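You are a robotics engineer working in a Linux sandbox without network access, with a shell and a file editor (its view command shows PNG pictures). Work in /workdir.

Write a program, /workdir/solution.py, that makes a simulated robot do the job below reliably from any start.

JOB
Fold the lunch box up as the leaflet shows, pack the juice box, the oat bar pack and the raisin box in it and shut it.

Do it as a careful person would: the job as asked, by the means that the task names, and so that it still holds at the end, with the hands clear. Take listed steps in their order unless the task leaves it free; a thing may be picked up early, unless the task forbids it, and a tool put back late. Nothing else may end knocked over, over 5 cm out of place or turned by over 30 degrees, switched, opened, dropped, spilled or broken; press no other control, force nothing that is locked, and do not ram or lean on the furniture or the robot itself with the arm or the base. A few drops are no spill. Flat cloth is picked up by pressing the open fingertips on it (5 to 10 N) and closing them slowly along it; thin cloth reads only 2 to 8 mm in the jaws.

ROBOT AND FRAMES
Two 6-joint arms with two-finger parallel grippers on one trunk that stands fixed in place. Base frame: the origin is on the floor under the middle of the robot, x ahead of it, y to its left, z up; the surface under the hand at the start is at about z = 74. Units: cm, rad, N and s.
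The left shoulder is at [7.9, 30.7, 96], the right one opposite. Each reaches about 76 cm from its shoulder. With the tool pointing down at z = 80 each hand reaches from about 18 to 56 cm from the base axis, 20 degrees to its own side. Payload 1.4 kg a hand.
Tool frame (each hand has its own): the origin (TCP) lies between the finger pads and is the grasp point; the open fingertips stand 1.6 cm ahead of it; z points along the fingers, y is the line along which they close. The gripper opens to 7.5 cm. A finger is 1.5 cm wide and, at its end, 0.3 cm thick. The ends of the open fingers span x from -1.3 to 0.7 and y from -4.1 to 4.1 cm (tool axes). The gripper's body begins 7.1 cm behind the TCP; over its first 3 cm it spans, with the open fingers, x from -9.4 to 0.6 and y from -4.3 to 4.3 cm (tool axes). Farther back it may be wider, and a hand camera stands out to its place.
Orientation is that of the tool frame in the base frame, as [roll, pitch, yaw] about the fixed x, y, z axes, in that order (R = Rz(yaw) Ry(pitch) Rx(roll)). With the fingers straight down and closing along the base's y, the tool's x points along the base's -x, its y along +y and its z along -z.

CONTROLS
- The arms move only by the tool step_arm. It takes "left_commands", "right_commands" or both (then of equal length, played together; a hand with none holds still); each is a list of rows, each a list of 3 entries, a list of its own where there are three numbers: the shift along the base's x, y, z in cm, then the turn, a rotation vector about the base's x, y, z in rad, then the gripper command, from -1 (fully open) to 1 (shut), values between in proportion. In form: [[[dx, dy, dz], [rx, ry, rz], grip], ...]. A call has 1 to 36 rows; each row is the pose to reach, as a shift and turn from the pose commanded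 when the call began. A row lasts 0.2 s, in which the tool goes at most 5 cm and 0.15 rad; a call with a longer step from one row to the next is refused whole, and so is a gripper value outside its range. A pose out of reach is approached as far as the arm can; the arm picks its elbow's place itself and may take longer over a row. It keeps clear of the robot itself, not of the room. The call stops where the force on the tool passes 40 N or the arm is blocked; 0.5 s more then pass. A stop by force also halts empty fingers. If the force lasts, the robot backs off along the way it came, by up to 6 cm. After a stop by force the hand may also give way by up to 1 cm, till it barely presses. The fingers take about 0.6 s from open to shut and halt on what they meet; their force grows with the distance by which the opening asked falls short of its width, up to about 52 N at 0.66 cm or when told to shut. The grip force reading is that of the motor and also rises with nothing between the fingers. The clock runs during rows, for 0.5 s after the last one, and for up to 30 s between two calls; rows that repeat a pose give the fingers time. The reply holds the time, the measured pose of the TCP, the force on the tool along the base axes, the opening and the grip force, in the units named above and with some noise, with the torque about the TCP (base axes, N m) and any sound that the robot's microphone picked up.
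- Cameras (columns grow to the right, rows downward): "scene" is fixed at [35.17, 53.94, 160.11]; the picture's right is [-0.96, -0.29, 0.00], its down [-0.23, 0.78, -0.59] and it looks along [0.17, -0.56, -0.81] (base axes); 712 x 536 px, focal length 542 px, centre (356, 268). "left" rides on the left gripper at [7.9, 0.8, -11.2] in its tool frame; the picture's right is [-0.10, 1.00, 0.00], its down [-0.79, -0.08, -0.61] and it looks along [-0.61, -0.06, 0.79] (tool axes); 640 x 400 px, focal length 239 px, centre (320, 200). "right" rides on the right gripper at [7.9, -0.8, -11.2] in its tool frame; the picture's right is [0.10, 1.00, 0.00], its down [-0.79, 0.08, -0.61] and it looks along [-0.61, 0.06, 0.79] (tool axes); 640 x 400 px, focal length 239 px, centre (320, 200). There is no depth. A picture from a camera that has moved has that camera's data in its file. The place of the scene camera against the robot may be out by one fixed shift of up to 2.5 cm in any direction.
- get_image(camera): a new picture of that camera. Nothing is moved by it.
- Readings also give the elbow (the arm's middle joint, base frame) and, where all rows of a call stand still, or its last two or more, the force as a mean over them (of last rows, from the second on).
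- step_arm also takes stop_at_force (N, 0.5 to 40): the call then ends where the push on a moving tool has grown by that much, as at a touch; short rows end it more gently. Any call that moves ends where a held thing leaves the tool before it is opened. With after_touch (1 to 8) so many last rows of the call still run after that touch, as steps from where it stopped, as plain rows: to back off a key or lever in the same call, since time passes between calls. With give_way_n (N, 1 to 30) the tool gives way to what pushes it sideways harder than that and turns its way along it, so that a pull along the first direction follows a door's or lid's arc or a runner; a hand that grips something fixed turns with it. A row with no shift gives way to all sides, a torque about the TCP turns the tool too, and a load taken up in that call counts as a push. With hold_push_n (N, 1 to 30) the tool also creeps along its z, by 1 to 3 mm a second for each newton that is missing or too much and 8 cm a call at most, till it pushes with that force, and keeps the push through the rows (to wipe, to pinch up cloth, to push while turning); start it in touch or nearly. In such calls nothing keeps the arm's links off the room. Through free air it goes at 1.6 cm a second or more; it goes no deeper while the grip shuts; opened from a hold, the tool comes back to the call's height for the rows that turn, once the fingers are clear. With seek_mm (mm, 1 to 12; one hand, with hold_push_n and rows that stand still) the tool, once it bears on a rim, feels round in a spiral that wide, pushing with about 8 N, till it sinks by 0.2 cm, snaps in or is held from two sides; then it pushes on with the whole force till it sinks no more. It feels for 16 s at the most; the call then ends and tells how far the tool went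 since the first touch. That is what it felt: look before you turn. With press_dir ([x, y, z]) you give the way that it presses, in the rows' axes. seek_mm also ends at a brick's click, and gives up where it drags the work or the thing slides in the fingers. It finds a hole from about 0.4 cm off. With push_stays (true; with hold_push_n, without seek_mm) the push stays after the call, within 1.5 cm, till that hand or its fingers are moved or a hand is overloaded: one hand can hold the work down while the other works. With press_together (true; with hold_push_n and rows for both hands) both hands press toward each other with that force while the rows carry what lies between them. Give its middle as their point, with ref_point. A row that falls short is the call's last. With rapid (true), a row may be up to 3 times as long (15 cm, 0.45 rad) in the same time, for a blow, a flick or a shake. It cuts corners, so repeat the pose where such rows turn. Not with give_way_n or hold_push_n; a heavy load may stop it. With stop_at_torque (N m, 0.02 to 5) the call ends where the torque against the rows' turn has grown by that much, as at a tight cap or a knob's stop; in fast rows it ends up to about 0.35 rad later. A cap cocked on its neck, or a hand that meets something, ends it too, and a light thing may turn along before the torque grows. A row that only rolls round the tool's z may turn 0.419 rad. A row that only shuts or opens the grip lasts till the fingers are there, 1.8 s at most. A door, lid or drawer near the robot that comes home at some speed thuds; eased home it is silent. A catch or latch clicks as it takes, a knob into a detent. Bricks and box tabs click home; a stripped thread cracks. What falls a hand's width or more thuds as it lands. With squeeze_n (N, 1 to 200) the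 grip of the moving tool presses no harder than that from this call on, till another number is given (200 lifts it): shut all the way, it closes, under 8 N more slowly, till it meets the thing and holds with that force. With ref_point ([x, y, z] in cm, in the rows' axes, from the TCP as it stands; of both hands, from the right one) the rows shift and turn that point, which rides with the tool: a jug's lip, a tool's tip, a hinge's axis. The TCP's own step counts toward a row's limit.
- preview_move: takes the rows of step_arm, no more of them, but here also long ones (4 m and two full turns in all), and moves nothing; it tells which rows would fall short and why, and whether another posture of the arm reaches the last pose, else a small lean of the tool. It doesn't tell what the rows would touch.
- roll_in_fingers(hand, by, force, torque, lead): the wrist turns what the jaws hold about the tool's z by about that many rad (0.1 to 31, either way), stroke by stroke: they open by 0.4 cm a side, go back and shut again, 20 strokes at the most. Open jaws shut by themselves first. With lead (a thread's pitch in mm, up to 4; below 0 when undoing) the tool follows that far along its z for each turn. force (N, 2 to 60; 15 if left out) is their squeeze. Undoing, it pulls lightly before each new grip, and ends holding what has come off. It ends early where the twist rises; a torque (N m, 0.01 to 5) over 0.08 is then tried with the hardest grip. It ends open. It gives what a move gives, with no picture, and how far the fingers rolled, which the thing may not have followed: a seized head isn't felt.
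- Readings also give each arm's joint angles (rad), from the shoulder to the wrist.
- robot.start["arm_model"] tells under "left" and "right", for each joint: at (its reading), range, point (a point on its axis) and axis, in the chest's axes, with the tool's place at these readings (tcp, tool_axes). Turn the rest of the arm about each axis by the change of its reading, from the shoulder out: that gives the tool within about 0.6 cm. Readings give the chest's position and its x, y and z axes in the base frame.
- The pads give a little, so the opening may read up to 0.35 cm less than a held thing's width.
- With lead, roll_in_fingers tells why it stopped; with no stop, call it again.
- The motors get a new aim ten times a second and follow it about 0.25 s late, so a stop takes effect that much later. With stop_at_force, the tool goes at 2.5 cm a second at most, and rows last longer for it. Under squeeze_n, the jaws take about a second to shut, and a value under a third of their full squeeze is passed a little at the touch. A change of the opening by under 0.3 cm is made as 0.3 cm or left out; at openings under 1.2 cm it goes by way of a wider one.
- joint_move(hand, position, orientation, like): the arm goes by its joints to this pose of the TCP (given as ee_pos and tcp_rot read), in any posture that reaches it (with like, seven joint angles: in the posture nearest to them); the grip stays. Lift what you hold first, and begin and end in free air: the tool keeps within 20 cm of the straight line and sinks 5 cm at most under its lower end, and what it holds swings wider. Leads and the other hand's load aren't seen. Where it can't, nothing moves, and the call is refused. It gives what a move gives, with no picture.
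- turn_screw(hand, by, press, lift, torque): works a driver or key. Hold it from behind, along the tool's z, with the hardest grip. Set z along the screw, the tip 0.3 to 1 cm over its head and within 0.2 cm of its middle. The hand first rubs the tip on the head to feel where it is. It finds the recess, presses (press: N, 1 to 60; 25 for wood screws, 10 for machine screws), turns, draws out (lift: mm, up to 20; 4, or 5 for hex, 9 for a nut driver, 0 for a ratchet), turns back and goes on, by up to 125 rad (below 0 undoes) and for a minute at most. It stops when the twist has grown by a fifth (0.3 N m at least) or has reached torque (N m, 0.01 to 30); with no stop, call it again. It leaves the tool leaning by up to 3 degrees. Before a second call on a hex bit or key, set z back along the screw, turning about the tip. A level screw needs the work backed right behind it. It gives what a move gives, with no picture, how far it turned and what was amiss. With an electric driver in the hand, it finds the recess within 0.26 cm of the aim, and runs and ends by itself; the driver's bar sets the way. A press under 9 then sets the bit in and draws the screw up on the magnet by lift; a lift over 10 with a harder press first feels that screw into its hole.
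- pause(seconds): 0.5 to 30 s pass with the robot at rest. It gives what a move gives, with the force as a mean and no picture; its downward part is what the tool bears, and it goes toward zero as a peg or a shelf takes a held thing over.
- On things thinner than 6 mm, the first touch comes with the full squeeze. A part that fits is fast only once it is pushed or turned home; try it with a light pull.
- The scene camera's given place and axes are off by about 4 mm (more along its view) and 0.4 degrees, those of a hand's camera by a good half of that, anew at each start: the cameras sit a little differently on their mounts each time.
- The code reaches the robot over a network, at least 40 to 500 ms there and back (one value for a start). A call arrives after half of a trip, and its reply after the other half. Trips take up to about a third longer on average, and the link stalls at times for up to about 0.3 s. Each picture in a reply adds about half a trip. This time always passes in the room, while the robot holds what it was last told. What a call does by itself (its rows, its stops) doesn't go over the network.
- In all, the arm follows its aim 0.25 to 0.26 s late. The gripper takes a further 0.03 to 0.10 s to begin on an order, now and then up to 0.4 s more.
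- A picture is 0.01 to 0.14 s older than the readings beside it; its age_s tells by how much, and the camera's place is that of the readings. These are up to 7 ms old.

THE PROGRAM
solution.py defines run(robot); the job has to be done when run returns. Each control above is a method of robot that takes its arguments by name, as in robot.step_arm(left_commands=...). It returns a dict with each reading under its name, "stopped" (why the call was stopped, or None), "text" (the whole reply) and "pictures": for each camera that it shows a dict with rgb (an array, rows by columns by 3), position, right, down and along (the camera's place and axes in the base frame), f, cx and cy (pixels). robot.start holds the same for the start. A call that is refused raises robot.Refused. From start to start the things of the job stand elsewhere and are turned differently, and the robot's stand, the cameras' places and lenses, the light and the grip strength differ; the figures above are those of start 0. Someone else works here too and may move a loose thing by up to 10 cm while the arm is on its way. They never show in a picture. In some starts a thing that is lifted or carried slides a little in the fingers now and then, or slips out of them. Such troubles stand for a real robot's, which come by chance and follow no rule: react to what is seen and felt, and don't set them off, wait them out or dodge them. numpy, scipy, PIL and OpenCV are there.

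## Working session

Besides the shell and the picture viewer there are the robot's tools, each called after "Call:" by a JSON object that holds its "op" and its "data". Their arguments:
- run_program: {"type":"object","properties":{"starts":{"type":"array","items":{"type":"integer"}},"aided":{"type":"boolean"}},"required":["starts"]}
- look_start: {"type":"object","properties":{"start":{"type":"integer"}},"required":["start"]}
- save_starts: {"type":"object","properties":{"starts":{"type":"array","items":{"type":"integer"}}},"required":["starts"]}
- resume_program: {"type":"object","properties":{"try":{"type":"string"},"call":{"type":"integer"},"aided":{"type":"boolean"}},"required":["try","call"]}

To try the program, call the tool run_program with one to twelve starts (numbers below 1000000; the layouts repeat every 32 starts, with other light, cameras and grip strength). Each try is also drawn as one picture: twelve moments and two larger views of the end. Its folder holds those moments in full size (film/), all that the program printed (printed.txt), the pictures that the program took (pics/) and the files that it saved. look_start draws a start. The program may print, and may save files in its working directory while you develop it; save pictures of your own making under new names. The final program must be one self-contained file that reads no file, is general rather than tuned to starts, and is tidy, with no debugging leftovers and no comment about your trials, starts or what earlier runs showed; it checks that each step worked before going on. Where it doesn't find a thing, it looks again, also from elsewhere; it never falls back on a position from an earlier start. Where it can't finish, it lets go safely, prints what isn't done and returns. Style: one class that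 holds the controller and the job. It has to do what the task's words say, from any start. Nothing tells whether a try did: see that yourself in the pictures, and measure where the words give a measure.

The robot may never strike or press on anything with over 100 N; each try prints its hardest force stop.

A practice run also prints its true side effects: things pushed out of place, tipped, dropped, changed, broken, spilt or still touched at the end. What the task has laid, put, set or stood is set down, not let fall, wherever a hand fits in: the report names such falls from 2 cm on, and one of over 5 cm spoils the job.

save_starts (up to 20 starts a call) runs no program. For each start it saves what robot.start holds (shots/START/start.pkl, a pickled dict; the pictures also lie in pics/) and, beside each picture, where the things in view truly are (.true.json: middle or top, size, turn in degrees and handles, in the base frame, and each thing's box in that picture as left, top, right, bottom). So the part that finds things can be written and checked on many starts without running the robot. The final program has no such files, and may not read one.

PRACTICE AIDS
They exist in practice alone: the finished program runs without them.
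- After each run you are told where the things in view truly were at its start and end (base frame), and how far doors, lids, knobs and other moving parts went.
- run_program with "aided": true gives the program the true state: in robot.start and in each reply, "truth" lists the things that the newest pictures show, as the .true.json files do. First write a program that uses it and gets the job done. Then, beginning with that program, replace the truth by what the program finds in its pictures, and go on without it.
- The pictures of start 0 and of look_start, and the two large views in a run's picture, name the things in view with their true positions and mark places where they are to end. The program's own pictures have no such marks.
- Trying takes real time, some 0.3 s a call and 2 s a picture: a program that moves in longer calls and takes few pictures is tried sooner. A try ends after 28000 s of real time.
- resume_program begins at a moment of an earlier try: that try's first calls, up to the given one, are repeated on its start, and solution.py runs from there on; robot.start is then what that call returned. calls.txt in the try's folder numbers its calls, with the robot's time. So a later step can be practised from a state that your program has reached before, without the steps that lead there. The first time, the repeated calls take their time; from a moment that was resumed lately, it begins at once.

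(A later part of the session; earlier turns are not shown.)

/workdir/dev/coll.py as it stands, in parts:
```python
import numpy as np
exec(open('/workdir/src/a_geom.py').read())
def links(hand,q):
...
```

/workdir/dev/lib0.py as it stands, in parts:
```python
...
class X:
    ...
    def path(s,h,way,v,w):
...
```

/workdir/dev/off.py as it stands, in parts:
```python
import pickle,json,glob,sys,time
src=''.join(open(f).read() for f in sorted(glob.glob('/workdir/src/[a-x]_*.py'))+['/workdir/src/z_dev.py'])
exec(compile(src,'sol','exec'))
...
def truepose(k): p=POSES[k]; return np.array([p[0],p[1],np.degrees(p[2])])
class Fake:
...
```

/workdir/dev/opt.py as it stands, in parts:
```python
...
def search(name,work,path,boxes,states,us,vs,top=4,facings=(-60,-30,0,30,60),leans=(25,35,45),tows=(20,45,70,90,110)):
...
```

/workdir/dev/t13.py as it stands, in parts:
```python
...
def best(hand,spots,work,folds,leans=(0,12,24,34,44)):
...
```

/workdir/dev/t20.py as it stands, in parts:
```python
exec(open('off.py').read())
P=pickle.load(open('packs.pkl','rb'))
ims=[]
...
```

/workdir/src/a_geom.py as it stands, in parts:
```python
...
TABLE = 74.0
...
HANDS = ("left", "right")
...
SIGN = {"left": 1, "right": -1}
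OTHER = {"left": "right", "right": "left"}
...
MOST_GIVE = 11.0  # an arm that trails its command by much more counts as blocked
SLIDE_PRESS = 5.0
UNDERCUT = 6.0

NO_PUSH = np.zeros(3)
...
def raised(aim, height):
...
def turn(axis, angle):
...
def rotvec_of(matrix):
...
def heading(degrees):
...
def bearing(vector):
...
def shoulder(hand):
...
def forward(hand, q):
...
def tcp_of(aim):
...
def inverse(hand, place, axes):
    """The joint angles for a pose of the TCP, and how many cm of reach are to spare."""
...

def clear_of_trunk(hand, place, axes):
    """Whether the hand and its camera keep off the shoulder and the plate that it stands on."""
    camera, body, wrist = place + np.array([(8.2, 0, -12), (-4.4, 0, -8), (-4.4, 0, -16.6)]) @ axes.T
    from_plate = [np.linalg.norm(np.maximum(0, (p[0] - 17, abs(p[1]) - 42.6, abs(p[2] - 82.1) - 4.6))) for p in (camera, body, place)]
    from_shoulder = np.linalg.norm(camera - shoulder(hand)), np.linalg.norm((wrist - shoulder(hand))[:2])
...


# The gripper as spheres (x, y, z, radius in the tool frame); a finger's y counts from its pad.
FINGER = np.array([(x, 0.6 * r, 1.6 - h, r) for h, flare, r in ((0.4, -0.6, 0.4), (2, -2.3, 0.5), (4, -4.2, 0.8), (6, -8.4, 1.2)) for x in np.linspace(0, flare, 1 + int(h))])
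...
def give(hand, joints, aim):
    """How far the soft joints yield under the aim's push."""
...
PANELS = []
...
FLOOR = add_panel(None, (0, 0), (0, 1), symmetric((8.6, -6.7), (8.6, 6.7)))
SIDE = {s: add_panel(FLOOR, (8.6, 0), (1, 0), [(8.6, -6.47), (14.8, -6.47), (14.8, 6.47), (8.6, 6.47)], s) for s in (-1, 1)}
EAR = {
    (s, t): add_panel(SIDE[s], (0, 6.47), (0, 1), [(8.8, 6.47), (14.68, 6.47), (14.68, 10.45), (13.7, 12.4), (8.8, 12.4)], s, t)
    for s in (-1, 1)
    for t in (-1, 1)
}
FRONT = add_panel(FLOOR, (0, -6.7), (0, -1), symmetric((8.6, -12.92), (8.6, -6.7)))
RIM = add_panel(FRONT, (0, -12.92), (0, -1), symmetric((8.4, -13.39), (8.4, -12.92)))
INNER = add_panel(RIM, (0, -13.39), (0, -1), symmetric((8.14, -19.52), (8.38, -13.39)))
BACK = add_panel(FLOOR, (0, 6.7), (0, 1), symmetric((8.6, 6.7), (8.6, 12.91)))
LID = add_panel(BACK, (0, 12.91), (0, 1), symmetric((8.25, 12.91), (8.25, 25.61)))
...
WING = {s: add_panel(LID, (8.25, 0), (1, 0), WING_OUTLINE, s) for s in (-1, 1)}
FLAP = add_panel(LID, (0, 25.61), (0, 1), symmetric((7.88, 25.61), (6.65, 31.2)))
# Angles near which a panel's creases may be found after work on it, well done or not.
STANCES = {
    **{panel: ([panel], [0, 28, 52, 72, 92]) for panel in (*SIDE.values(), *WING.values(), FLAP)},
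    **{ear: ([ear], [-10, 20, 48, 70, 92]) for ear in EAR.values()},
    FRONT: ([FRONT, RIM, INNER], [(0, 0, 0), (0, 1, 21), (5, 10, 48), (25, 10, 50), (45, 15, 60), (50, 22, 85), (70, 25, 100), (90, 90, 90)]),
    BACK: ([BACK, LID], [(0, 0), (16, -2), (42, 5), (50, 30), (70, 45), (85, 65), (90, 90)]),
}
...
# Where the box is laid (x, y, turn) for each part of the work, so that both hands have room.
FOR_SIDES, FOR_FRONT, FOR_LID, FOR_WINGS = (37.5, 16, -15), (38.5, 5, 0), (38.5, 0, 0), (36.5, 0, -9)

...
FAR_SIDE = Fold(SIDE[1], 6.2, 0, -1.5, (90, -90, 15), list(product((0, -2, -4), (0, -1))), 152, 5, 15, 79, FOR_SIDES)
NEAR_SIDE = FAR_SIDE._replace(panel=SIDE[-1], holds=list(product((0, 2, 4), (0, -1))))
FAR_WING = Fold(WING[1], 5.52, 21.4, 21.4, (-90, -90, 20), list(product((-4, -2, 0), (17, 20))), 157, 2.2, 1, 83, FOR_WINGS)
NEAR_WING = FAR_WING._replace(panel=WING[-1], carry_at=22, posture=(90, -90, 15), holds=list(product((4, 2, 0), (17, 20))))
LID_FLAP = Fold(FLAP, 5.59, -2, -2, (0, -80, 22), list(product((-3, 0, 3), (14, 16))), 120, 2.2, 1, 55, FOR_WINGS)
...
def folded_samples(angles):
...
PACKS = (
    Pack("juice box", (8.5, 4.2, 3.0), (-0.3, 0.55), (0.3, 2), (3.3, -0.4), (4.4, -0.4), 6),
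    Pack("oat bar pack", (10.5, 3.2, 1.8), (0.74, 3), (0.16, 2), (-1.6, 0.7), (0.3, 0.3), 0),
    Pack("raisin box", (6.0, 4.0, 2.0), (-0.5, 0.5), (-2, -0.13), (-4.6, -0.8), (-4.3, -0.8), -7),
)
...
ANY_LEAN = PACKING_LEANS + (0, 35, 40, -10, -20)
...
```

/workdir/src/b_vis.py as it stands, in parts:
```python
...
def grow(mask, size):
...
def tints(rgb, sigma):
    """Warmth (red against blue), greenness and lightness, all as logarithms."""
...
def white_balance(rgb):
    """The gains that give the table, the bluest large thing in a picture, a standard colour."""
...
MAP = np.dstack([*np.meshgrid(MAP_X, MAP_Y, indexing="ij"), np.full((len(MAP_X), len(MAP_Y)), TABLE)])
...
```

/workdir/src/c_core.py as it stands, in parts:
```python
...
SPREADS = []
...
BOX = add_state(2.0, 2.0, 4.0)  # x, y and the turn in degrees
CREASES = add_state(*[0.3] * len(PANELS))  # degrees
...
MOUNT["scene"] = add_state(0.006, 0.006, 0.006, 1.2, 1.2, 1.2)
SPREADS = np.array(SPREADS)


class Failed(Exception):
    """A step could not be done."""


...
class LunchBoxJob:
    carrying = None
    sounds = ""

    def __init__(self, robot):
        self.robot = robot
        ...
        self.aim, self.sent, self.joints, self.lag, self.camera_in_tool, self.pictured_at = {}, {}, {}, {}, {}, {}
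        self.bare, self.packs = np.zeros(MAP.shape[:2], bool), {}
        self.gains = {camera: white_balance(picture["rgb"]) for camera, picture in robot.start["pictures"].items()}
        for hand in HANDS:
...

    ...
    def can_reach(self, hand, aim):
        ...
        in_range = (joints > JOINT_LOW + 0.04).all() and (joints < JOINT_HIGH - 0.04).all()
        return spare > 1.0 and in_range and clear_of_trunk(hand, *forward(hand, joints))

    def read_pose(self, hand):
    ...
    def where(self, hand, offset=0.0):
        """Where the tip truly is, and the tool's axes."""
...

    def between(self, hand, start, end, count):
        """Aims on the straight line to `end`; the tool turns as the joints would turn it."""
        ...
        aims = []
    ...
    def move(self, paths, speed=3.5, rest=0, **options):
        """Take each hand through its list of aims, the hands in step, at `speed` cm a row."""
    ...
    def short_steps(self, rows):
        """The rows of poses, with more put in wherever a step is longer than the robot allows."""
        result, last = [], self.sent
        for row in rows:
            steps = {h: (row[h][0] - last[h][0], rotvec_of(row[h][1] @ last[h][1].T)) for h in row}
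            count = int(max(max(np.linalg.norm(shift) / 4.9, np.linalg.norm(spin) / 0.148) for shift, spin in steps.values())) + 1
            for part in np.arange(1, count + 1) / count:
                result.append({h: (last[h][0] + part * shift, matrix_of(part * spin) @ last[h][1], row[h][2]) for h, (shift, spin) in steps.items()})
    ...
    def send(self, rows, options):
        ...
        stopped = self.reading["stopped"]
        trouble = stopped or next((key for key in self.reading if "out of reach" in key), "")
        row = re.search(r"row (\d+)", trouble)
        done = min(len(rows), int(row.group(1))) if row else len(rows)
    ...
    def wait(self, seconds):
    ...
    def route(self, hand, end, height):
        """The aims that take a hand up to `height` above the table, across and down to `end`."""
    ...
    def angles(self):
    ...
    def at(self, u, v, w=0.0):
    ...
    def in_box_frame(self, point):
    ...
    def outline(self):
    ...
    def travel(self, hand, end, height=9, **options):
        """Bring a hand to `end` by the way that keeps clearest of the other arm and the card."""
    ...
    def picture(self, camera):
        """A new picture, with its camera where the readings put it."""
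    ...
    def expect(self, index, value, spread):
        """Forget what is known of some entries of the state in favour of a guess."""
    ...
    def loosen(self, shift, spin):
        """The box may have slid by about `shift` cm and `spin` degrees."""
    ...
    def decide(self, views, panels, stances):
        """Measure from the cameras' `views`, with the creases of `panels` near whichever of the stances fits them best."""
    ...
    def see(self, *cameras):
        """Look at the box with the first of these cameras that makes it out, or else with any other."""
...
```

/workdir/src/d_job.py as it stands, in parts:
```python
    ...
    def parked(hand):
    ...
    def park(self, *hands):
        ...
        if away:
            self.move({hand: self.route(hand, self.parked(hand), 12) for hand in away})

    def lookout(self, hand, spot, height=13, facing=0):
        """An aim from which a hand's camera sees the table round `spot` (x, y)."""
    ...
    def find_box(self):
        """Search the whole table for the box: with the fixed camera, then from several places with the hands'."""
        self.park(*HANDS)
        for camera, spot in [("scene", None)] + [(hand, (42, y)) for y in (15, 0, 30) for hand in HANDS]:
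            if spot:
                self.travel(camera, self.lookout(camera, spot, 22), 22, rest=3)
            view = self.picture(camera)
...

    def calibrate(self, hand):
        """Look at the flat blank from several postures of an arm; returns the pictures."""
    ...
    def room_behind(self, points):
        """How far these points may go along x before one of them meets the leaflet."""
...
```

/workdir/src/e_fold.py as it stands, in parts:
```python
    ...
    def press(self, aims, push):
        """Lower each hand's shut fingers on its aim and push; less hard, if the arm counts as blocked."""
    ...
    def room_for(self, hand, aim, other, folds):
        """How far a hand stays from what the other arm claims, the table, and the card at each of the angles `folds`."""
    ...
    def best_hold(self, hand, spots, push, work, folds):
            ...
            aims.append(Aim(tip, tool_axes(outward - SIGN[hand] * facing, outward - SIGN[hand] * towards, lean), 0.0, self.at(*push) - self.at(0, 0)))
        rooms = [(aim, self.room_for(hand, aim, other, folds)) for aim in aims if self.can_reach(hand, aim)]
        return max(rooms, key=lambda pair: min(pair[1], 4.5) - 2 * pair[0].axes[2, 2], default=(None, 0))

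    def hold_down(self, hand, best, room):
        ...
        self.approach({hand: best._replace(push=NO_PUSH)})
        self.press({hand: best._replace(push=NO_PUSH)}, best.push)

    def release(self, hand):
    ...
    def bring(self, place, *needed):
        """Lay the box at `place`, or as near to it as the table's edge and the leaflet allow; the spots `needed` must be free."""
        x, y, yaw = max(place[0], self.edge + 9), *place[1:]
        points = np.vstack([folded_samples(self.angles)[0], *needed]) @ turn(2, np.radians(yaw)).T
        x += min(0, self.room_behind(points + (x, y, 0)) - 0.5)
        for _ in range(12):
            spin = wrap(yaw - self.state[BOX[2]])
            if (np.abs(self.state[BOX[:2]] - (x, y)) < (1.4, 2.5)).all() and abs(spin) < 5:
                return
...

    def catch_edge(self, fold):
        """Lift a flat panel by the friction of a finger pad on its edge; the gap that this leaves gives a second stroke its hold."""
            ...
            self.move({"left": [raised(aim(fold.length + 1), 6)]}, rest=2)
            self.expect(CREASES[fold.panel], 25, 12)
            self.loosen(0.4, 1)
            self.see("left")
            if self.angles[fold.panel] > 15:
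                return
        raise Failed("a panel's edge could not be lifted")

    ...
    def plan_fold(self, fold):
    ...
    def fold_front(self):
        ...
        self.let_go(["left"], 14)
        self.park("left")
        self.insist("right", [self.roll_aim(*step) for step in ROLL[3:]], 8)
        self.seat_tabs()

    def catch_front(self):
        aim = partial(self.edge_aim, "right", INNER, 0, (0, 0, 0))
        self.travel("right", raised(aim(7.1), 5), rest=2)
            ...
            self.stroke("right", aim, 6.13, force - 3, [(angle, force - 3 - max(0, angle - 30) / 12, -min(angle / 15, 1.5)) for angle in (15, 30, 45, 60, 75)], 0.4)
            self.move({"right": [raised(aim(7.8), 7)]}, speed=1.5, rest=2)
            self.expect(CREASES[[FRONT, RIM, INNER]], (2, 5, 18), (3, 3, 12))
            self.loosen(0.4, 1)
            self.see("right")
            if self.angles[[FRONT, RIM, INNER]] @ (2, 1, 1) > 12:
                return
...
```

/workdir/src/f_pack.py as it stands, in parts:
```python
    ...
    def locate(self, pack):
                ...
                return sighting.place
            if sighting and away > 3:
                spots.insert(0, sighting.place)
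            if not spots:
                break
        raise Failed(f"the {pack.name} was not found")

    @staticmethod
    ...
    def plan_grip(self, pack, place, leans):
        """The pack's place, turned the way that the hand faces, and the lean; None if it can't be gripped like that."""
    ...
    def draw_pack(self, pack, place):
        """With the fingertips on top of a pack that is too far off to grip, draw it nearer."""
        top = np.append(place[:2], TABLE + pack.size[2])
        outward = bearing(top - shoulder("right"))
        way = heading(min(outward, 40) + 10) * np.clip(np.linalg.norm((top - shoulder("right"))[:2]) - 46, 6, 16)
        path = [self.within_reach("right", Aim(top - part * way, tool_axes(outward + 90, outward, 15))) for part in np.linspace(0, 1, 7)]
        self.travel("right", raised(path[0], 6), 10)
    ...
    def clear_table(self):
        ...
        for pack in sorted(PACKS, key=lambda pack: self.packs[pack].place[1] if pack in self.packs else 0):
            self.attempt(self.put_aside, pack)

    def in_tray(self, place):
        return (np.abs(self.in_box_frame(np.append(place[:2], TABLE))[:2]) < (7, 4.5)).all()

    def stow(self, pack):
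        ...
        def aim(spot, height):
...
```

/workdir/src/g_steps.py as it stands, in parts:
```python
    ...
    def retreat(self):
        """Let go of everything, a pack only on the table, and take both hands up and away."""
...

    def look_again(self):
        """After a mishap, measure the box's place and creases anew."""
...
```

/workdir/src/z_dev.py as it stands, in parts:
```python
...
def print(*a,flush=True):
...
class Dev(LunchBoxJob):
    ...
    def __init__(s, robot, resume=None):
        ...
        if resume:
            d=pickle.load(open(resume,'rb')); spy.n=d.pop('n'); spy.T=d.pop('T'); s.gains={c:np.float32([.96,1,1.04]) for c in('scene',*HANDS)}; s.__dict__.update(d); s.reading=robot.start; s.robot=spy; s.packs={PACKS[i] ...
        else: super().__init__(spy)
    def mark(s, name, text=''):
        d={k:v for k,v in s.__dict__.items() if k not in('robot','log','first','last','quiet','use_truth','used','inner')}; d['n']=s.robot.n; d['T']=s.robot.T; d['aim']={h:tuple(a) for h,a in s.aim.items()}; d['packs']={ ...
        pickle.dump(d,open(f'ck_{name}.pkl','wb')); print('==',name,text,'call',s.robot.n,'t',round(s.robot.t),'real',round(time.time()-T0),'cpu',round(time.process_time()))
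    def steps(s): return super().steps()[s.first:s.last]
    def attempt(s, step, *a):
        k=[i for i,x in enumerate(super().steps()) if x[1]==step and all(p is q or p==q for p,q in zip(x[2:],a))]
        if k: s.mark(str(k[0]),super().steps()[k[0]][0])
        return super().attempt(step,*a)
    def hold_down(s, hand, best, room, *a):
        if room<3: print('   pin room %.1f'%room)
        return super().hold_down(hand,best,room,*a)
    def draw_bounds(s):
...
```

View /workdir/dev/v.png

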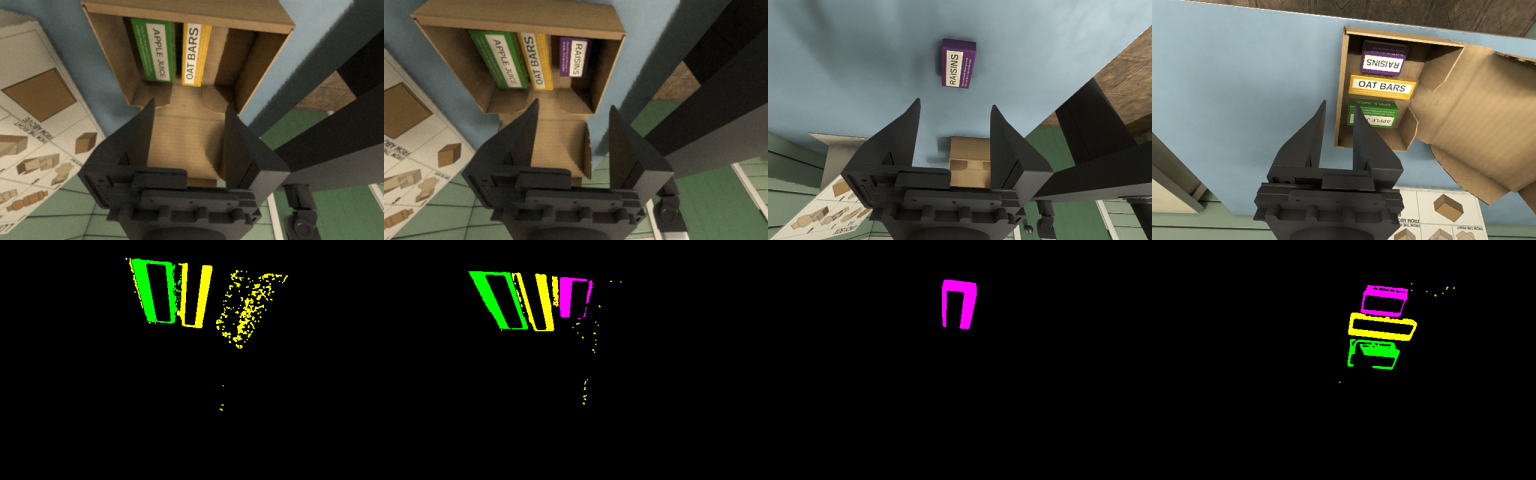

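```bash
cd /workdir/dev; cat > t35.py <<'E'
from off import *
p=PACKS[1]
for f in sorted(glob.glob('/workdir/runs/090_*/pics/*right.png'))[::9]+sorted(glob.glob('/workdir/runs/090_start22/pics/*right.png'))[-8:]+sorted(glob.glob('/workdir/runs/090_start1/pics/*right.png'))[-8:]:
    g=white_balance(cv2.imread(os.path.dirname(f)+'/000_right.png')[...,::-1]); rgb=cv2.imread(f)[...,::-1]*g
    w,gr,l=tints(rgb,.9); m=grow(~grow(cv2.inRange(np.dstack([w,gr]),*zip(p.warmth,p.greenness))==0,2),2)
    if m.sum()<100: continue
    core=m&(w>1.0); rest=m&~grow(core,9); tl=np.median(l[w<-.1])
    print(f[18:26],f[-13:-10],'core',core.sum(),core.any() and np.percentile(l[core]-tl,[3,50]).round(2).tolist(),core.any() and np.median(w[core]).round(2),'rest',rest.sum(),rest.any() and (np.percentile(l[rest]-tl,[50,95]).round(2).tolist(),np.percentile(w[rest],[95]).round(2).tolist()))
E
python3 t35.py | sed 's/np.float32//g' | cut -c1-130 | awk '{gsub(/0000[0-9]*|9999[0-9]*/,""); print}' | tail -32
```

```text
start1/p 000 core 62 [-0.26, -0.12] 1.04 rest 217 ([0.0, 0.22], [0.95])
start1/p 407 core 1486 [-0.67, -0.01] 1.14 rest 294 ([-0.85, -0.77], [0.86])
start19/ 054 core 1714 [-0.18, -0.04] 1.16 rest 0 False
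start19/ 272 core 332 [-0.82, -0.01] 1.12 rest 405 ([0.08, 0.3], [0.96])
start22/ 048 core 906 [-0.11, 0.03] 1.07 rest 241 ([-0.02, 0.04], [0.92])
start22/ 270 core 97 [-0.72, -0.21] 1.11 rest 120 ([-1.5, -1.17], [0.91])
start22/ 358 core 1502 [-0.72, 0.01] 1.11 rest 614 ([-1.47, -0.86], [0.91])
start22/ 468 core 675 [-0.69, 0.06] 1.13 rest 1013 ([0.26, 0.38], [0.96])
start22/ 503 core 4563 [-1.05, -0.08] 1.22 rest 1309 ([-1.0, -0.52], [0.95])
start28/ 055 core 360 [-0.7, 0.15] 1.05 rest 359 ([0.22, 0.31], [0.96])
start28/ 106 core 909 [-0.58, -0.42] 1.27 rest 301 ([0.07, 0.3], [0.94])
start30/ 029 core 896 [-0.19, -0.0] 1.06 rest 16 ([0.03, 0.06], [0.92])
start9/p 074 core 138 [-0.32, -0.13] 1.08 rest 615 ([0.01, 0.13], [0.95])
start9/p 193 core 79 [-0.96, -0.66] 1.14 rest 137 ([0.02, 0.07], [0.95])
start22/ 503 core 4563 [-1.05, -0.08] 1.22 rest 1309 ([-1.0, -0.52], [0.95])
start22/ 507 core 1809 [-1.39, 0.18] 1.14 rest 1627 ([-0.91, -0.56], [0.94])
start22/ 515 core 1211 [-1.44, -0.35] 1.13 rest 442 ([-1.22, -0.29], [0.92])
start22/ 519 core 1892 [-1.44, -0.04] 1.13 rest 280 ([-0.89, -0.06], [0.88])
start22/ 522 core 354 [-0.5, -0.04] 1.14 rest 228 ([-1.38, -0.21], [0.91])
start1/p 442 core 1407 [-1.45, -0.49] 1.13 rest 99 ([-1.37, -0.22], [0.92])
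start1/p 446 core 1580 [-1.58, -0.29] 1.13 rest 36 ([-1.2, -0.11], [0.99])
start1/p 448 core 1495 [-0.79, -0.17] 1.09 rest 106 ([-1.84, -1.48], [0.86])
start1/p 452 core 1211 [-0.75, -0.13] 1.08 rest 47 ([-1.74, -1.65], [0.85])
start1/p 454 core 277 [-0.43, 0.07] 1.1 rest 36 ([-0.42, -0.22], [0.83])
```

```bash
cd /workdir/dev; cat > t36.py <<'E'
from off import *
import body
def d(place,axes):
    P=place+np.array([(8.2,0,-12),(-4.4,0,-8),(0,0,0),(-9,4,-8.6),(-9,-4,-8.6),(-9,0,-7.5),(-4.4,0,-16.6)])@axes.T
    return np.array([np.linalg.norm(np.maximum(0,(p[0]-17,abs(p[1])-42.6,abs(p[2]-82.1)-4.6))) for p in P]),P
for p,r in (([25.56,-17.08,78.37],[3.14,.309,-.639]),([26.3,1.94,76.26],[2.932,-.084,2.518])):
    ax=Rotation.from_euler('xyz',r).as_matrix(); a,P=d(np.array(p),ax); print(a,P[[0,3,4,6]].tolist().__repr__()[:0],*P[[0,3,4,6]])
D=np.array([d(body.tcp_of(a),a.axes)[0] for a in body.B]); print(len(D)); print(np.percentile(D,[0,2,10,30],axis=0))
E
python3 t36.py 2>&1 | tail -8
```

```text
244 201 {"row : the arm would meet the robot's body; short by  cm and  rad; no c", 'row : the arm would meet the other arm; short by  cm and  rad; another', 'every row is in reach', 'row : the arm would meet the other arm; short by  cm and  rad; no clea', "row : the arm would meet the robot's body; short by  cm and  rad; anot"}
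[17.8  7.2  8.6  3.   6.7  3.8 12.8]  [ 34.8 -23.9  87.3] [ 18.4 -16.7  89.3] [ 23.2 -10.3  89.3] [ 26.3 -17.6  95.5]
[ 2.8 12.4  9.4 18.4 13.8 16.2 13.1]  [19.   4.1 88.6] [35.4 -2.  84.7] [30.8 -8.3 83.1] [28.9 -4.2 92.1]
201
[[0.3 4.5 0.  2.9 0.  3.6 1.9]
 [0.7 5.  0.9 5.3 1.  4.7 4.5]
 [0.9 5.9 2.7 7.8 2.8 6.  7.6]
 [2.  6.8 3.6 9.5 8.5 9.6 9.2]]
```

```bash
cd /workdir; cp -r src src_bak_090; python3 - <<'E'
def edit(p,*pairs):
    s=open(p).read()
    for a,b in pairs:
        assert s.count(a)==1,(p,a,s.count(a))
        s=s.replace(a,b)
    open(p,'w').write(s)
s=open('src/a_geom.py').read()
a=s.index('def clear_of_trunk'); b=s.index('# The gripper as spheres')
s=s[:a]+'''def trunk_room(hand, place, axes):
    """By how much the hand and its camera keep off the shoulder and the plate that it stands on."""
    points = place + np.array([(-4.4, 0, -16.6), (8.2, 0, -12), (-4.4, 0, -8), (-9, 4, -8.6), (-9, -4, -8.6), (0, 0, 0)]) @ axes.T
    from_plate = np.linalg.norm(np.maximum(0, np.abs(points[1:] - (0, 0, 82.1)) - (17, 42.6, 4.6)), axis=1)
    wrist, camera = points[:2] - shoulder(hand)
    return (np.r_[from_plate, np.linalg.norm(camera), np.hypot(*wrist[:2])] - (2.4, 7.7, 3.8, 3.8, 2.4, 10.2, 14.8)).min()


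'''+s[b:]
open('src/a_geom.py','w').write(s)
edit('src/c_core.py',
('''    sounds = ""
''','''    sounds = ""
    trunk_margin = 0.0
'''),
('''        self.bare, self.packs = np.zeros(MAP.shape[:2], bool), {}
''','''        self.bare, self.packs, self.holds_tried = np.zeros(MAP.shape[:2], bool), {}, []
'''),
('''        return spare > 1.0 and in_range and clear_of_trunk(hand, *forward(hand, joints))
''','''        if spare < 1.0 or not in_range:
            return False
        return all(trunk_room(hand, *forward(hand, q)) > self.trunk_margin for q in (joints, joints + give(hand, joints, aim)))
'''),
('''        """The rows of poses, with more put in wherever a step is longer than the robot allows."""
        result, last = [], self.sent
''','''        """The rows of poses, with more put in wherever a step is longer than the robot allows or comes down on the table."""
        result, last = [], {hand: (*self.sent[hand], self.aim[hand]) for hand in HANDS}
'''),
('''            count = int(max(max(np.linalg.norm(shift) / 4.9, np.linalg.norm(spin) / 0.148) for shift, spin in steps.values())) + 1
''','''            needs = [max(np.linalg.norm(shift) / 4.9, np.linalg.norm(spin) / 0.148) for shift, spin in steps.values()]
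            needs += [(last[h][2].tip[2] - aim.tip[2]) / LANDING_STEP for h, (*_, aim) in row.items() if aim.tip[2] < TABLE + 1.6]
            count = int(max(needs)) + 1
'''),
('''        row = re.search(r"row (\\d+)", trouble)
''','''        self.trunk_margin += 0.8 * ("robot's body" in self.reading["text"])
        row = re.search(r"row (\\d+)", trouble)
'''),
('''        trouble = stopped or next((key for key in self.reading if "out of reach" in key), "")
''','''        trouble = stopped or next((f"{key}: {self.reading[key]}" for key in self.reading if "out of reach" in key), "")
'''),
('''    def between(self''','''    def check_command(self, hand):
        """A stop may leave the robot's command off the one reckoned here; in free air the readings show by how much."""
        if np.linalg.norm(self.where(hand, self.aim[hand].offset)[0] - self.aim[hand].tip) > 0.4:
            self.sent[hand] = forward(hand, inverse(hand, *self.read_pose(hand))[0] + self.lag[hand])

    def between(self'''),
)
edit('src/a_geom.py',('SLIDE_PRESS = 5.0\n','LANDING_STEP = 0.3  # in longer rows the fingers would knock on the table\nSLIDE_PRESS = 5.0\n'))
edit('src/d_job.py',
('''            self.move({hand: self.route(hand, self.parked(hand), 12) for hand in away})
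''','''            self.move({hand: self.route(hand, self.parked(hand), 12) for hand in away}, rest=2)
        for hand in away:
            self.check_command(hand)
'''))
edit('src/e_fold.py',
('''        rooms = [(aim, self.room_for(hand, aim, other, folds)) for aim in aims if self.can_reach(hand, aim)]
''','''        untried = [aim for aim in aims if all(np.abs(aim.axes - tried.axes).max() > 0.25 for tried in self.holds_tried)]
        rooms = [(aim, self.room_for(hand, aim, other, folds)) for aim in untried if self.can_reach(hand, aim)]
'''),
('''        self.press({hand: best._replace(push=NO_PUSH)}, best.push)
''','''        self.holds_tried.append(best)
        self.press({hand: best._replace(push=NO_PUSH)}, best.push)
'''),
('''            self.expect(CREASES[fold.panel], 25, 12)
            self.loosen(0.4, 1)
            self.see("left")
            if self.angles[fold.panel] > 15:
                return
''','''            self.loosen(0.4, 1)
            self.see_if_lifted("left", fold.panel)
            if self.angles[fold.panel] > 15:
                return
'''),
('''    def catch_edge(self''','''    def see_if_lifted(self, hand, panel):
        panels, stances = STANCES[panel]
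        if not any(self.decide({camera: self.picture(camera)}, panels, stances[:2]) for camera in (hand, OTHER[hand])):
            raise Failed("the box was lost from sight")

    def catch_edge(self'''),
('''            self.move({"right": [raised(aim(7.8), 7)]}, speed=1.5, rest=2)
            self.expect(CREASES[[FRONT, RIM, INNER]], (2, 5, 18), (3, 3, 12))
            self.loosen(0.4, 1)
            self.see("right")
''','''            self.move({"right": [raised(aim(7.8), 6), raised(aim(14), 7)]}, speed=2, rest=2)
            self.loosen(0.4, 1)
            self.see_if_lifted("right", FRONT)
'''),
)
E
grep -n "still in\|row" runs/090_start19/trace.txt | head -3 | cut -c1-200; grep -n "'right " runs/090_start19/log.txt | head -2 | cut -c1-200; cat dev/t26.py | head -30
```

```text
245:right hand out of reach, approached as far as the arm can: row 2 (row 2: the arm would meet the robot's body; short by 0.6 cm and 0.017 rad)
249:#    ! 184 {'right ': "row 2 (row 2: the arm would meet the robot's body; short by 0.6 cm and 0.017 rad)"}
268:right hand out of reach, approached as far as the arm can: row 1 (row 1: the arm would meet the robot's body; short by 1.8 cm and 0.052 rad)
55:   ! 184 {'right ': "row 2 (row 2: the arm would meet the robot's body; short by 0.6 cm and 0.017 rad)"}
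56:   ! 185 {'right ': "row 1 (row 1: the arm would meet the robot's body; short by 1.8 cm and 0.052 rad)"}
exec(open('t24.py').read().split("if __name__")[0])
TRAY={SIDE[1]:90,SIDE[-1]:90,FRONT:90,RIM:90,INNER:90,**{e:88 for e in EAR.values()}}
def fmt(a,r): return '   none  ' if a is None else '%4.1f/%2d%s'%(r,np.degrees(np.arccos(-a.axes[2,2])),'*' if strict else ' ')+' '
def setup(box,pre):
    j.state[BOX]=box; j.state[CREASES]=0; strict.clear()
    for k,v in pre.items(): j.state[CREASES[k]]=v
if sys.argv[1]=='a':
    for facing in (-90,90):
      for yaw in (0,-15):
        for x in (33,37,41):
            f=FAR_SIDE._replace(posture=(facing,-90,20),holds=[(-4,-1),(-1,-1)])
            print('far',facing,yaw,x,*[ev(f,(x,y,yaw),{}) for y in (9,13,17,21)],flush=True)
    for name,f,pre in (('fw',FAR_WING._replace(holds=[(-4,17),(-2,20),(-1,15)]),{}),('nw',NEAR_WING._replace(holds=[(4,17),(2,20),(1,15)]),{WING[1]:90}),('fl',LID_FLAP._replace(holds=[(-3,15),(0,15),(3,15)]),{WING[1]:90,WING[-1]:90})):
      for yaw in (0,-15):
        for x in (34,37,40):
            print(name,yaw,x,*[ev(f,(x,y,yaw),{**TRAY,**pre}) for y in (-8,-4,0,4)],flush=True)
else:
    for yaw in (0,-15):
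      for x in (37,40):
        for y in (9,13,17,21):
            out=[]; pre={SIDE[1]:88,SIDE[-1]:88,**{e:-10 for e in EAR.values()}}
            for s,t in product((1,-1),(-1,1)):
                setup((x,y,yaw),pre)
                try: (a,r),h,w=j.plan_ear(s,t); out.append(h[0]+'%+d'%w+fmt(a,r))
                except Failed: out.append('     --     ')
                pre[EAR[s,t]]=88
            print('ears',yaw,x,y,*out,flush=True)
    for yaw in (15,0,-15):
      for x in (36,40):
        out=[]
```

```bash
cd /workdir; python3 - <<'E'
def edit(p,*pairs):
    s=open(p).read()
    for a,b in pairs:
        assert s.count(a)==1,(p,a,s.count(a))
        s=s.replace(a,b)
    open(p,'w').write(s)
edit('src/c_core.py',('row = re.search(r"row (\\d+)", trouble)','row = re.search(r"row (\\d+)", stopped or "")'))
edit('src/e_fold.py',
('''        untried = [aim for aim in aims if all(np.abs(aim.axes - tried.axes).max() > 0.25 for tried in self.holds_tried)]
        rooms = [(aim, self.room_for(hand, aim, other, folds)) for aim in untried if self.can_reach(hand, aim)]
        return max(rooms, key=lambda pair: min(pair[1], 4.5) - 2 * pair[0].axes[2, 2], default=(None, 0))
''','''
        def merit(option):
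            aim, room = option
            return min(room, 4.5) - 2 * aim.axes[2, 2] - sum(np.abs(aim.axes - tried.axes).max() < 0.25 for tried in self.holds_tried)

        return max(((aim, self.room_for(hand, aim, other, folds)) for aim in aims if self.can_reach(hand, aim)), key=merit, default=(None, 0))
'''))
E
cat > dev/t37.py <<'E'
from off import *
j=LunchBoxJob(Fake(0)); leans=[]
wr=j.within_reach
def spy(h,a):
    b=wr(h,a); leans.append(np.degrees(np.linalg.norm(rotvec_of(b.axes@a.axes.T)))); return b
j.within_reach=spy
def ev(f,box,pre):
    j.state[BOX]=box; j.state[CREASES]=0; leans.clear()
    for k,v in pre.items(): j.state[CREASES[k]]=v
    try: a,r=j.plan_fold(f._replace(holds=f.holds[::2]))
    except Failed: return '    --    '
    return '%4.1f/%2d/%2d'%(r,max(leans[:2]),max(leans[2:]))
TRAY={SIDE[1]:90,SIDE[-1]:90,FRONT:90,RIM:90,INNER:90,**{e:88 for e in EAR.values()}}
if sys.argv[1]=='a':
  for yaw in (-15,-7,0):
    for x in (34.5,36,37.5):
        print('near',yaw,x,*[ev(NEAR_SIDE,(x,y,yaw),{SIDE[1]:88}) for y in (11,16,21)],flush=True)
else:
  for yaw in (-9,0):
    for x in (30,33):
        print('fwing',yaw,x,*[ev(FAR_WING,(x,y,yaw),TRAY) for y in (-3,0,3)],flush=True)
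    for x in (34,36.5,39):
        print('nwing',yaw,x,*[ev(NEAR_WING,(x,y,yaw),{**TRAY,WING[1]:90}) for y in (-3,0,3)],flush=True)
E
cd dev; (python3 t37.py a > o1.txt 2>&1 &  python3 t37.py b > o2.txt 2>&1; wait); cat o1.txt o2.txt; grep -h edge ../runs/090_*/log.txt | cut -c1-80 | grep foot
```

```text
near -15 34.5  2.2/ 6/ 9  2.6/ 6/ 9  2.6/ 6/ 9
near -15 36  2.2/ 0/ 0  2.6/ 0/ 0  2.6/ 0/ 0
near -15 37.5  2.3/ 0/ 0  2.6/ 0/ 0  2.6/ 0/ 0
near -7 34.5  1.5/13/18  2.1/ 9/18  2.5/ 9/18
near -7 36  1.9/ 9/ 7  2.1/ 2/ 6  2.6/ 2/ 6
near -7 37.5  1.8/ 6/ 2  2.2/ 0/ 0  2.6/ 0/ 0
near 0 34.5  1.1/38/36  1.6/16/24  1.6/13/24
near 0 36  1.4/34/31  1.3/10/12  1.6/ 6/12
near 0 37.5  1.4/31/29  1.8/ 6/ 1  2.0/ 0/ 1
fwing -9 30  2.1/ 0/ 0  2.2/ 0/ 0  2.3/ 0/ 0
fwing -9 33  3.6/ 0/ 0  4.3/ 0/ 0  4.3/ 0/ 0
nwing -9 34  3.7/ 0/ 0  3.9/ 0/ 0  4.1/ 0/ 0
nwing -9 36.5  3.7/ 0/ 0  3.7/ 0/ 0  3.9/ 0/ 0
nwing -9 39  3.6/ 0/ 0  3.7/ 0/ 0  3.8/ 0/ 0
fwing 0 30  0.5/ 0/ 0  0.3/ 0/ 0  0.2/ 0/ 0
fwing 0 33  2.0/ 0/ 0  2.1/ 0/ 0  2.1/ 0/ 0
nwing 0 34  3.4/11/20  3.5/11/20  3.4/11/20
nwing 0 36.5  3.2/ 0/ 1  3.3/ 0/ 1  3.5/ 0/ 1
nwing 0 39  2.6/ 0/ 0  2.9/ 0/ 0  3.4/ 0/ 0
 edge 31.5 end -46.0 foot [89. 89. 89. 89. 74. 73. 73. 74. 75. 77.] {'j': (array
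 edge 16.5 end -60.0 foot [87. 86. 67. 65. 62. 59. 56. 61. 89. 89.] {'j': (array
 edge 17.5 end -51.0 foot [89. 89. 86. 74. 61. 63. 64. 64. 66. 89.] {'o': (array
 edge 16.5 end -52.0 foot [89. 89. 89. 65. 63. 61. 58. 57. 86. 80.] {'j': (array
 edge 17.5 end -47.0 foot [86. 86. 85. 53. 52. 52. 52. 52. 59. 89.] {'j': (array
 edge 26.5 end -56.0 foot [89. 89. 89. 71. 71. 72. 73. 73. 89. 89.] {'j': (array
```

```bash
cd /workdir; python3 - <<'E'
def edit(p,*pairs):
    s=open(p).read()
    for a,b in pairs:
        assert s.count(a)==1,(p,a,s.count(a))
        s=s.replace(a,b)
    open(p,'w').write(s)
edit('src/a_geom.py',('(37.5, 16, -15)','(38, 16, -15)'),
('STANCES = {\n','STANCES = {\n    FLOOR: ([FLOOR], [0]),\n'))
edit('src/e_fold.py',
('''        """Lay the box at `place`, or as near to it as the table's edge and the leaflet allow; the spots `needed` must be free."""
        x, y, yaw = max(place[0], self.edge + 9), *place[1:]
        points = np.vstack([folded_samples(self.angles)[0], *needed]) @ turn(2, np.radians(yaw)).T
        x += min(0, self.room_behind(points + (x, y, 0)) - 0.5)
''','''        """Lay the box at `place`, or as near to it as the table's edge and the leaflet allow; the spots `needed` must be free."""
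        x, y, yaw = max(place[0], self.edge + 9), *place[1:]
        points = np.vstack([folded_samples(self.angles)[0], *needed]) @ turn(2, np.radians(yaw)).T
        straight, aside = (min(0, self.room_behind(points + (x, y + shift, 0)) - 0.5) for shift in (0, 5))
        x, y = (x + aside, y + 5) if aside > straight + 1 else (x + straight, y)
'''),
('''        self.park("left")
        self.wait(5)
        self.expect(CREASES[[BACK, LID, FLAP]], (88, 90, 88), (4, 10, 4))
        self.see("right")
        if self.angles[BACK] + self.angles[LID] < 174:
''','''        self.park(*HANDS)
        self.loosen(0.5, 1.5)
        if not self.inspect(BACK) or self.angles[BACK] + self.angles[LID] < 174:
'''))
edit('src/d_job.py',
('''    def calibrate(self''','''    def inspect(self, panel):
        """Look at the box from two sides to tell how a panel stands; tells whether the box was made out."""
        spot, height, views = self.at(*0.6 * PANELS[panel].outline.mean(0)), 26 if self.angles[BACK] > 20 else 20, {}
        for hand in HANDS:
            self.travel(hand, self.lookout(hand, spot + (0, 6 * SIGN[hand], 0), height), height + 2, rest=3)
            views[hand] = self.picture(hand)
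            self.park(hand)
        return self.decide(views, *STANCES[panel])

    def calibrate(self'''))
edit('src/f_pack.py',
('''        for _ in range(12):
            spot = spots.pop(0)
''','''        half_hidden = None
        for _ in range(12):
            spot = spots.pop(0)
'''),
('''            if sighting and away > 3:
''','''            if sighting and self.in_tray(sighting.place):
                half_hidden = sighting.place
            elif sighting and away > 3:
'''),
('''        raise Failed(f"the {pack.name} was not found")
''','''        if half_hidden is None:
            raise Failed(f"the {pack.name} was not found")
        return half_hidden
'''),
('''        return (np.abs(self.in_box_frame(np.append(place[:2], TABLE))[:2]) < (7, 4.5)).all()
''','''        return self.angles[FRONT] > 80 and (np.abs(self.in_box_frame(np.append(place[:2], TABLE))[:2]) < (7.5, 5.5)).all()
'''),
('''            self.attempt(self.put_aside, pack)
''','''            self.attempt(f"putting the {pack.name} aside", partial(self.put_aside, pack))
'''))
s=open('src/g_steps.py').read()
a=s.index('    def look_again')
s=s[:a]+'''    def look_again(self, panel):
        """After a mishap in the work on a panel, measure the box's place and creases anew."""
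        self.loosen(2, 5)
        self.cov[CREASES, CREASES] += np.where(self.angles > 8, 6, 2) ** 2
        if not self.inspect(panel):
            self.find_box()

    def attempt(self, name, step, panel=FLOOR):
        """Do a step; if it fails, let go, look again and begin it anew."""
        self.trunk_margin, self.holds_tried = 0.0, []
        for tries_left in range(TRIES)[::-1]:
            try:
                return step()
            except (Failed, self.robot.Refused) as trouble:
                print(f"Trouble with {name}: {trouble}")
                self.retreat()
                if not tries_left:
                    raise GaveUp from trouble
                with suppress(Failed, self.robot.Refused):
                    self.look_again(panel)

    def steps(self):
        """The job in the leaflet's order, each step with the panel that it moves; the lid is shut last."""

        def folding(name, fold):
            return name, partial(self.fold_up, fold), fold.panel

        return [
            ("finding the blank", self.survey),
            ("making room", self.clear_table),
            folding("the far side", FAR_SIDE),
            folding("the near side", NEAR_SIDE),
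            *(("an ear", partial(self.fold_ear, s, t), EAR[s, t]) for s, t in product((1, -1), (-1, 1))),
            ("the front wall", self.fold_front, FRONT),
            folding("the far wing", FAR_WING),
            folding("the near wing", NEAR_WING),
            folding("the flap", LID_FLAP),
            ("the back wall", self.raise_back, BACK),
            *((f"packing the {pack.name}", partial(self.stow, pack)) for pack in PACKS),
            ("shutting the lid", self.shut_lid, BACK),
        ]

    def run(self):
        steps = self.steps()
        for k, step in enumerate(steps):
            try:
                self.attempt(*step)
            except GaveUp:
                print("Not done:", ", ".join(name for name, *_ in steps[k:]))
                return
        print("The lunch box is folded, packed and shut.")
'''
open('src/g_steps.py','w').write(s)
edit('src/c_core.py',('''class Failed(''','''TRIES = 5


class Failed('''),('SPREADS = np.array(SPREADS)\n\n\n','SPREADS = np.array(SPREADS)\n\n'))
s=open('src/z_dev.py').read()
a=s.index('    def steps(s)'); b=s.index('    def hold_down')
s=s[:a]+'''    def steps(s):
        s.all=super().steps(); return s.all[s.first:s.last]
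    all=()
    def attempt(s, name, step, *a):
        k=[i for i,x in enumerate(s.all) if x[1] is step]
        if k: s.mark(str(k[0]),name)
        return super().attempt(name,step,*a)
'''+s[b:]
s=s.replace("'used','inner')","'used','inner','all','holds_tried')").replace("s.__dict__.update(d);","s.holds_tried=[]; s.__dict__.update(d);")
open('src/z_dev.py','w').write(s)
E
cat > dev/t38.py <<'E'
from off import *
P=pickle.load(open('packs.pkl','rb')); print(type(P),str(P[0])[:300])
j=LunchBoxJob(Fake(0))
for k in range(32):
    j.state[BOX]=truepose(k); out=[]
    for p in PACKS:
        q=np.array(P[k][p.name] if isinstance(P[k],dict) else P[k][PACKS.index(p)],float); q=np.r_[q[:2],q[-1]]; res=[]
        for j.trunk_margin in (0,.8,1.6):
            g=j.plan_grip(p,q,ANY_LEAN); res.append(g and g[1])
        if any(r is None for r in res): out.append((p.name[0],q.round().tolist(),res))
    if out: print(k,out)
E
cd dev; python3 t38.py
```

```text
<class 'dict'> {'juice box': (np.float64(42.5), np.float64(-21.5), np.float64(75.6), 26.0), 'oat bar pack': (np.float64(42.4), np.float64(-34.4), np.float64(74.9), 26.0), 'raisin box': (np.float64(68.1), np.float64(-14.0), np.float64(75.0), 148.0)}
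0 [('r', [68.0, -14.0, 148.0], [None, None, None])]
1 [('j', [67.0, -8.0, -100.0], [None, None, None])]
6 [('r', [66.0, -5.0, 175.0], [None, None, None])]Traceback (most recent call last):
  File "/workdir/dev/t38.py", line 7, in <module>
    q=np.array(P[k][p.name] if isinstance(P[k],dict) else P[k][PACKS.index(p)],float); q=np.r_[q[:2],q[-1]]; res=[]
               ~~~~^^^^^^^^
KeyError: 'raisin box'
```

```bash
cd /workdir/dev; sed -i 's/    for p in PACKS:/    for p in [p for p in PACKS if p.name in P[k] or print(k,"no",p.name)]:/' t38.py; python3 t38.py | tail -n +2
```

```text
0 [('r', [68.0, -14.0, 148.0], [None, None, None])]
1 [('j', [67.0, -8.0, -100.0], [None, None, None])]
6 [('r', [66.0, -5.0, 175.0], [None, None, None])]
7 no raisin box
9 [('o', [63.0, -16.0, 98.0], [None, None, None])]
10 [('j', [65.0, -2.0, 171.0], [None, None, None]), ('r', [61.0, -20.0, 105.0], [None, None, None])]
12 [('j', [62.0, -17.0, -50.0], [None, None, None])]
15 [('r', [61.0, 5.0, -93.0], [None, None, None])]
18 [('o', [73.0, -10.0, 82.0], [None, None, None])]
19 [('r', [24.0, -36.0, 88.0], [-10, None, None])]
25 [('r', [63.0, -10.0, 84.0], [None, None, None])]
29 [('j', [64.0, -16.0, -61.0], [None, None, None]), ('o', [64.0, -7.0, 166.0], [None, None, None])]
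30 [('j', [57.0, -16.0, 112.0], [None, None, None])]
```

```bash
cd /workdir; python3 - <<'E'
p='src/f_pack.py'; s=open(p).read()
a='''        """With the fingertips on top of a pack that is too far off to grip, draw it nearer."""
        top = np.append(place[:2], TABLE + pack.size[2])
        outward = bearing(top - shoulder("right"))
        way = heading(min(outward, 40) + 10) * np.clip(np.linalg.norm((top - shoulder("right"))[:2]) - 46, 6, 16)
'''
b='''        """With the fingertips on top of a pack that is too far off or too near to grip, slide it into reach."""
        top = np.append(place[:2], TABLE + pack.size[2])
        outward, distance = bearing(top - shoulder("right")), np.linalg.norm((top - shoulder("right"))[:2])
        way = heading(min(outward, 40) + 10) * np.clip(distance - 46, 6, 16) if top[0] > 29 else 7 * heading(180)
'''
assert a in s; open(p,'w').write(s.replace(a,b))
E
./mk all
```

```text
(no output)
```

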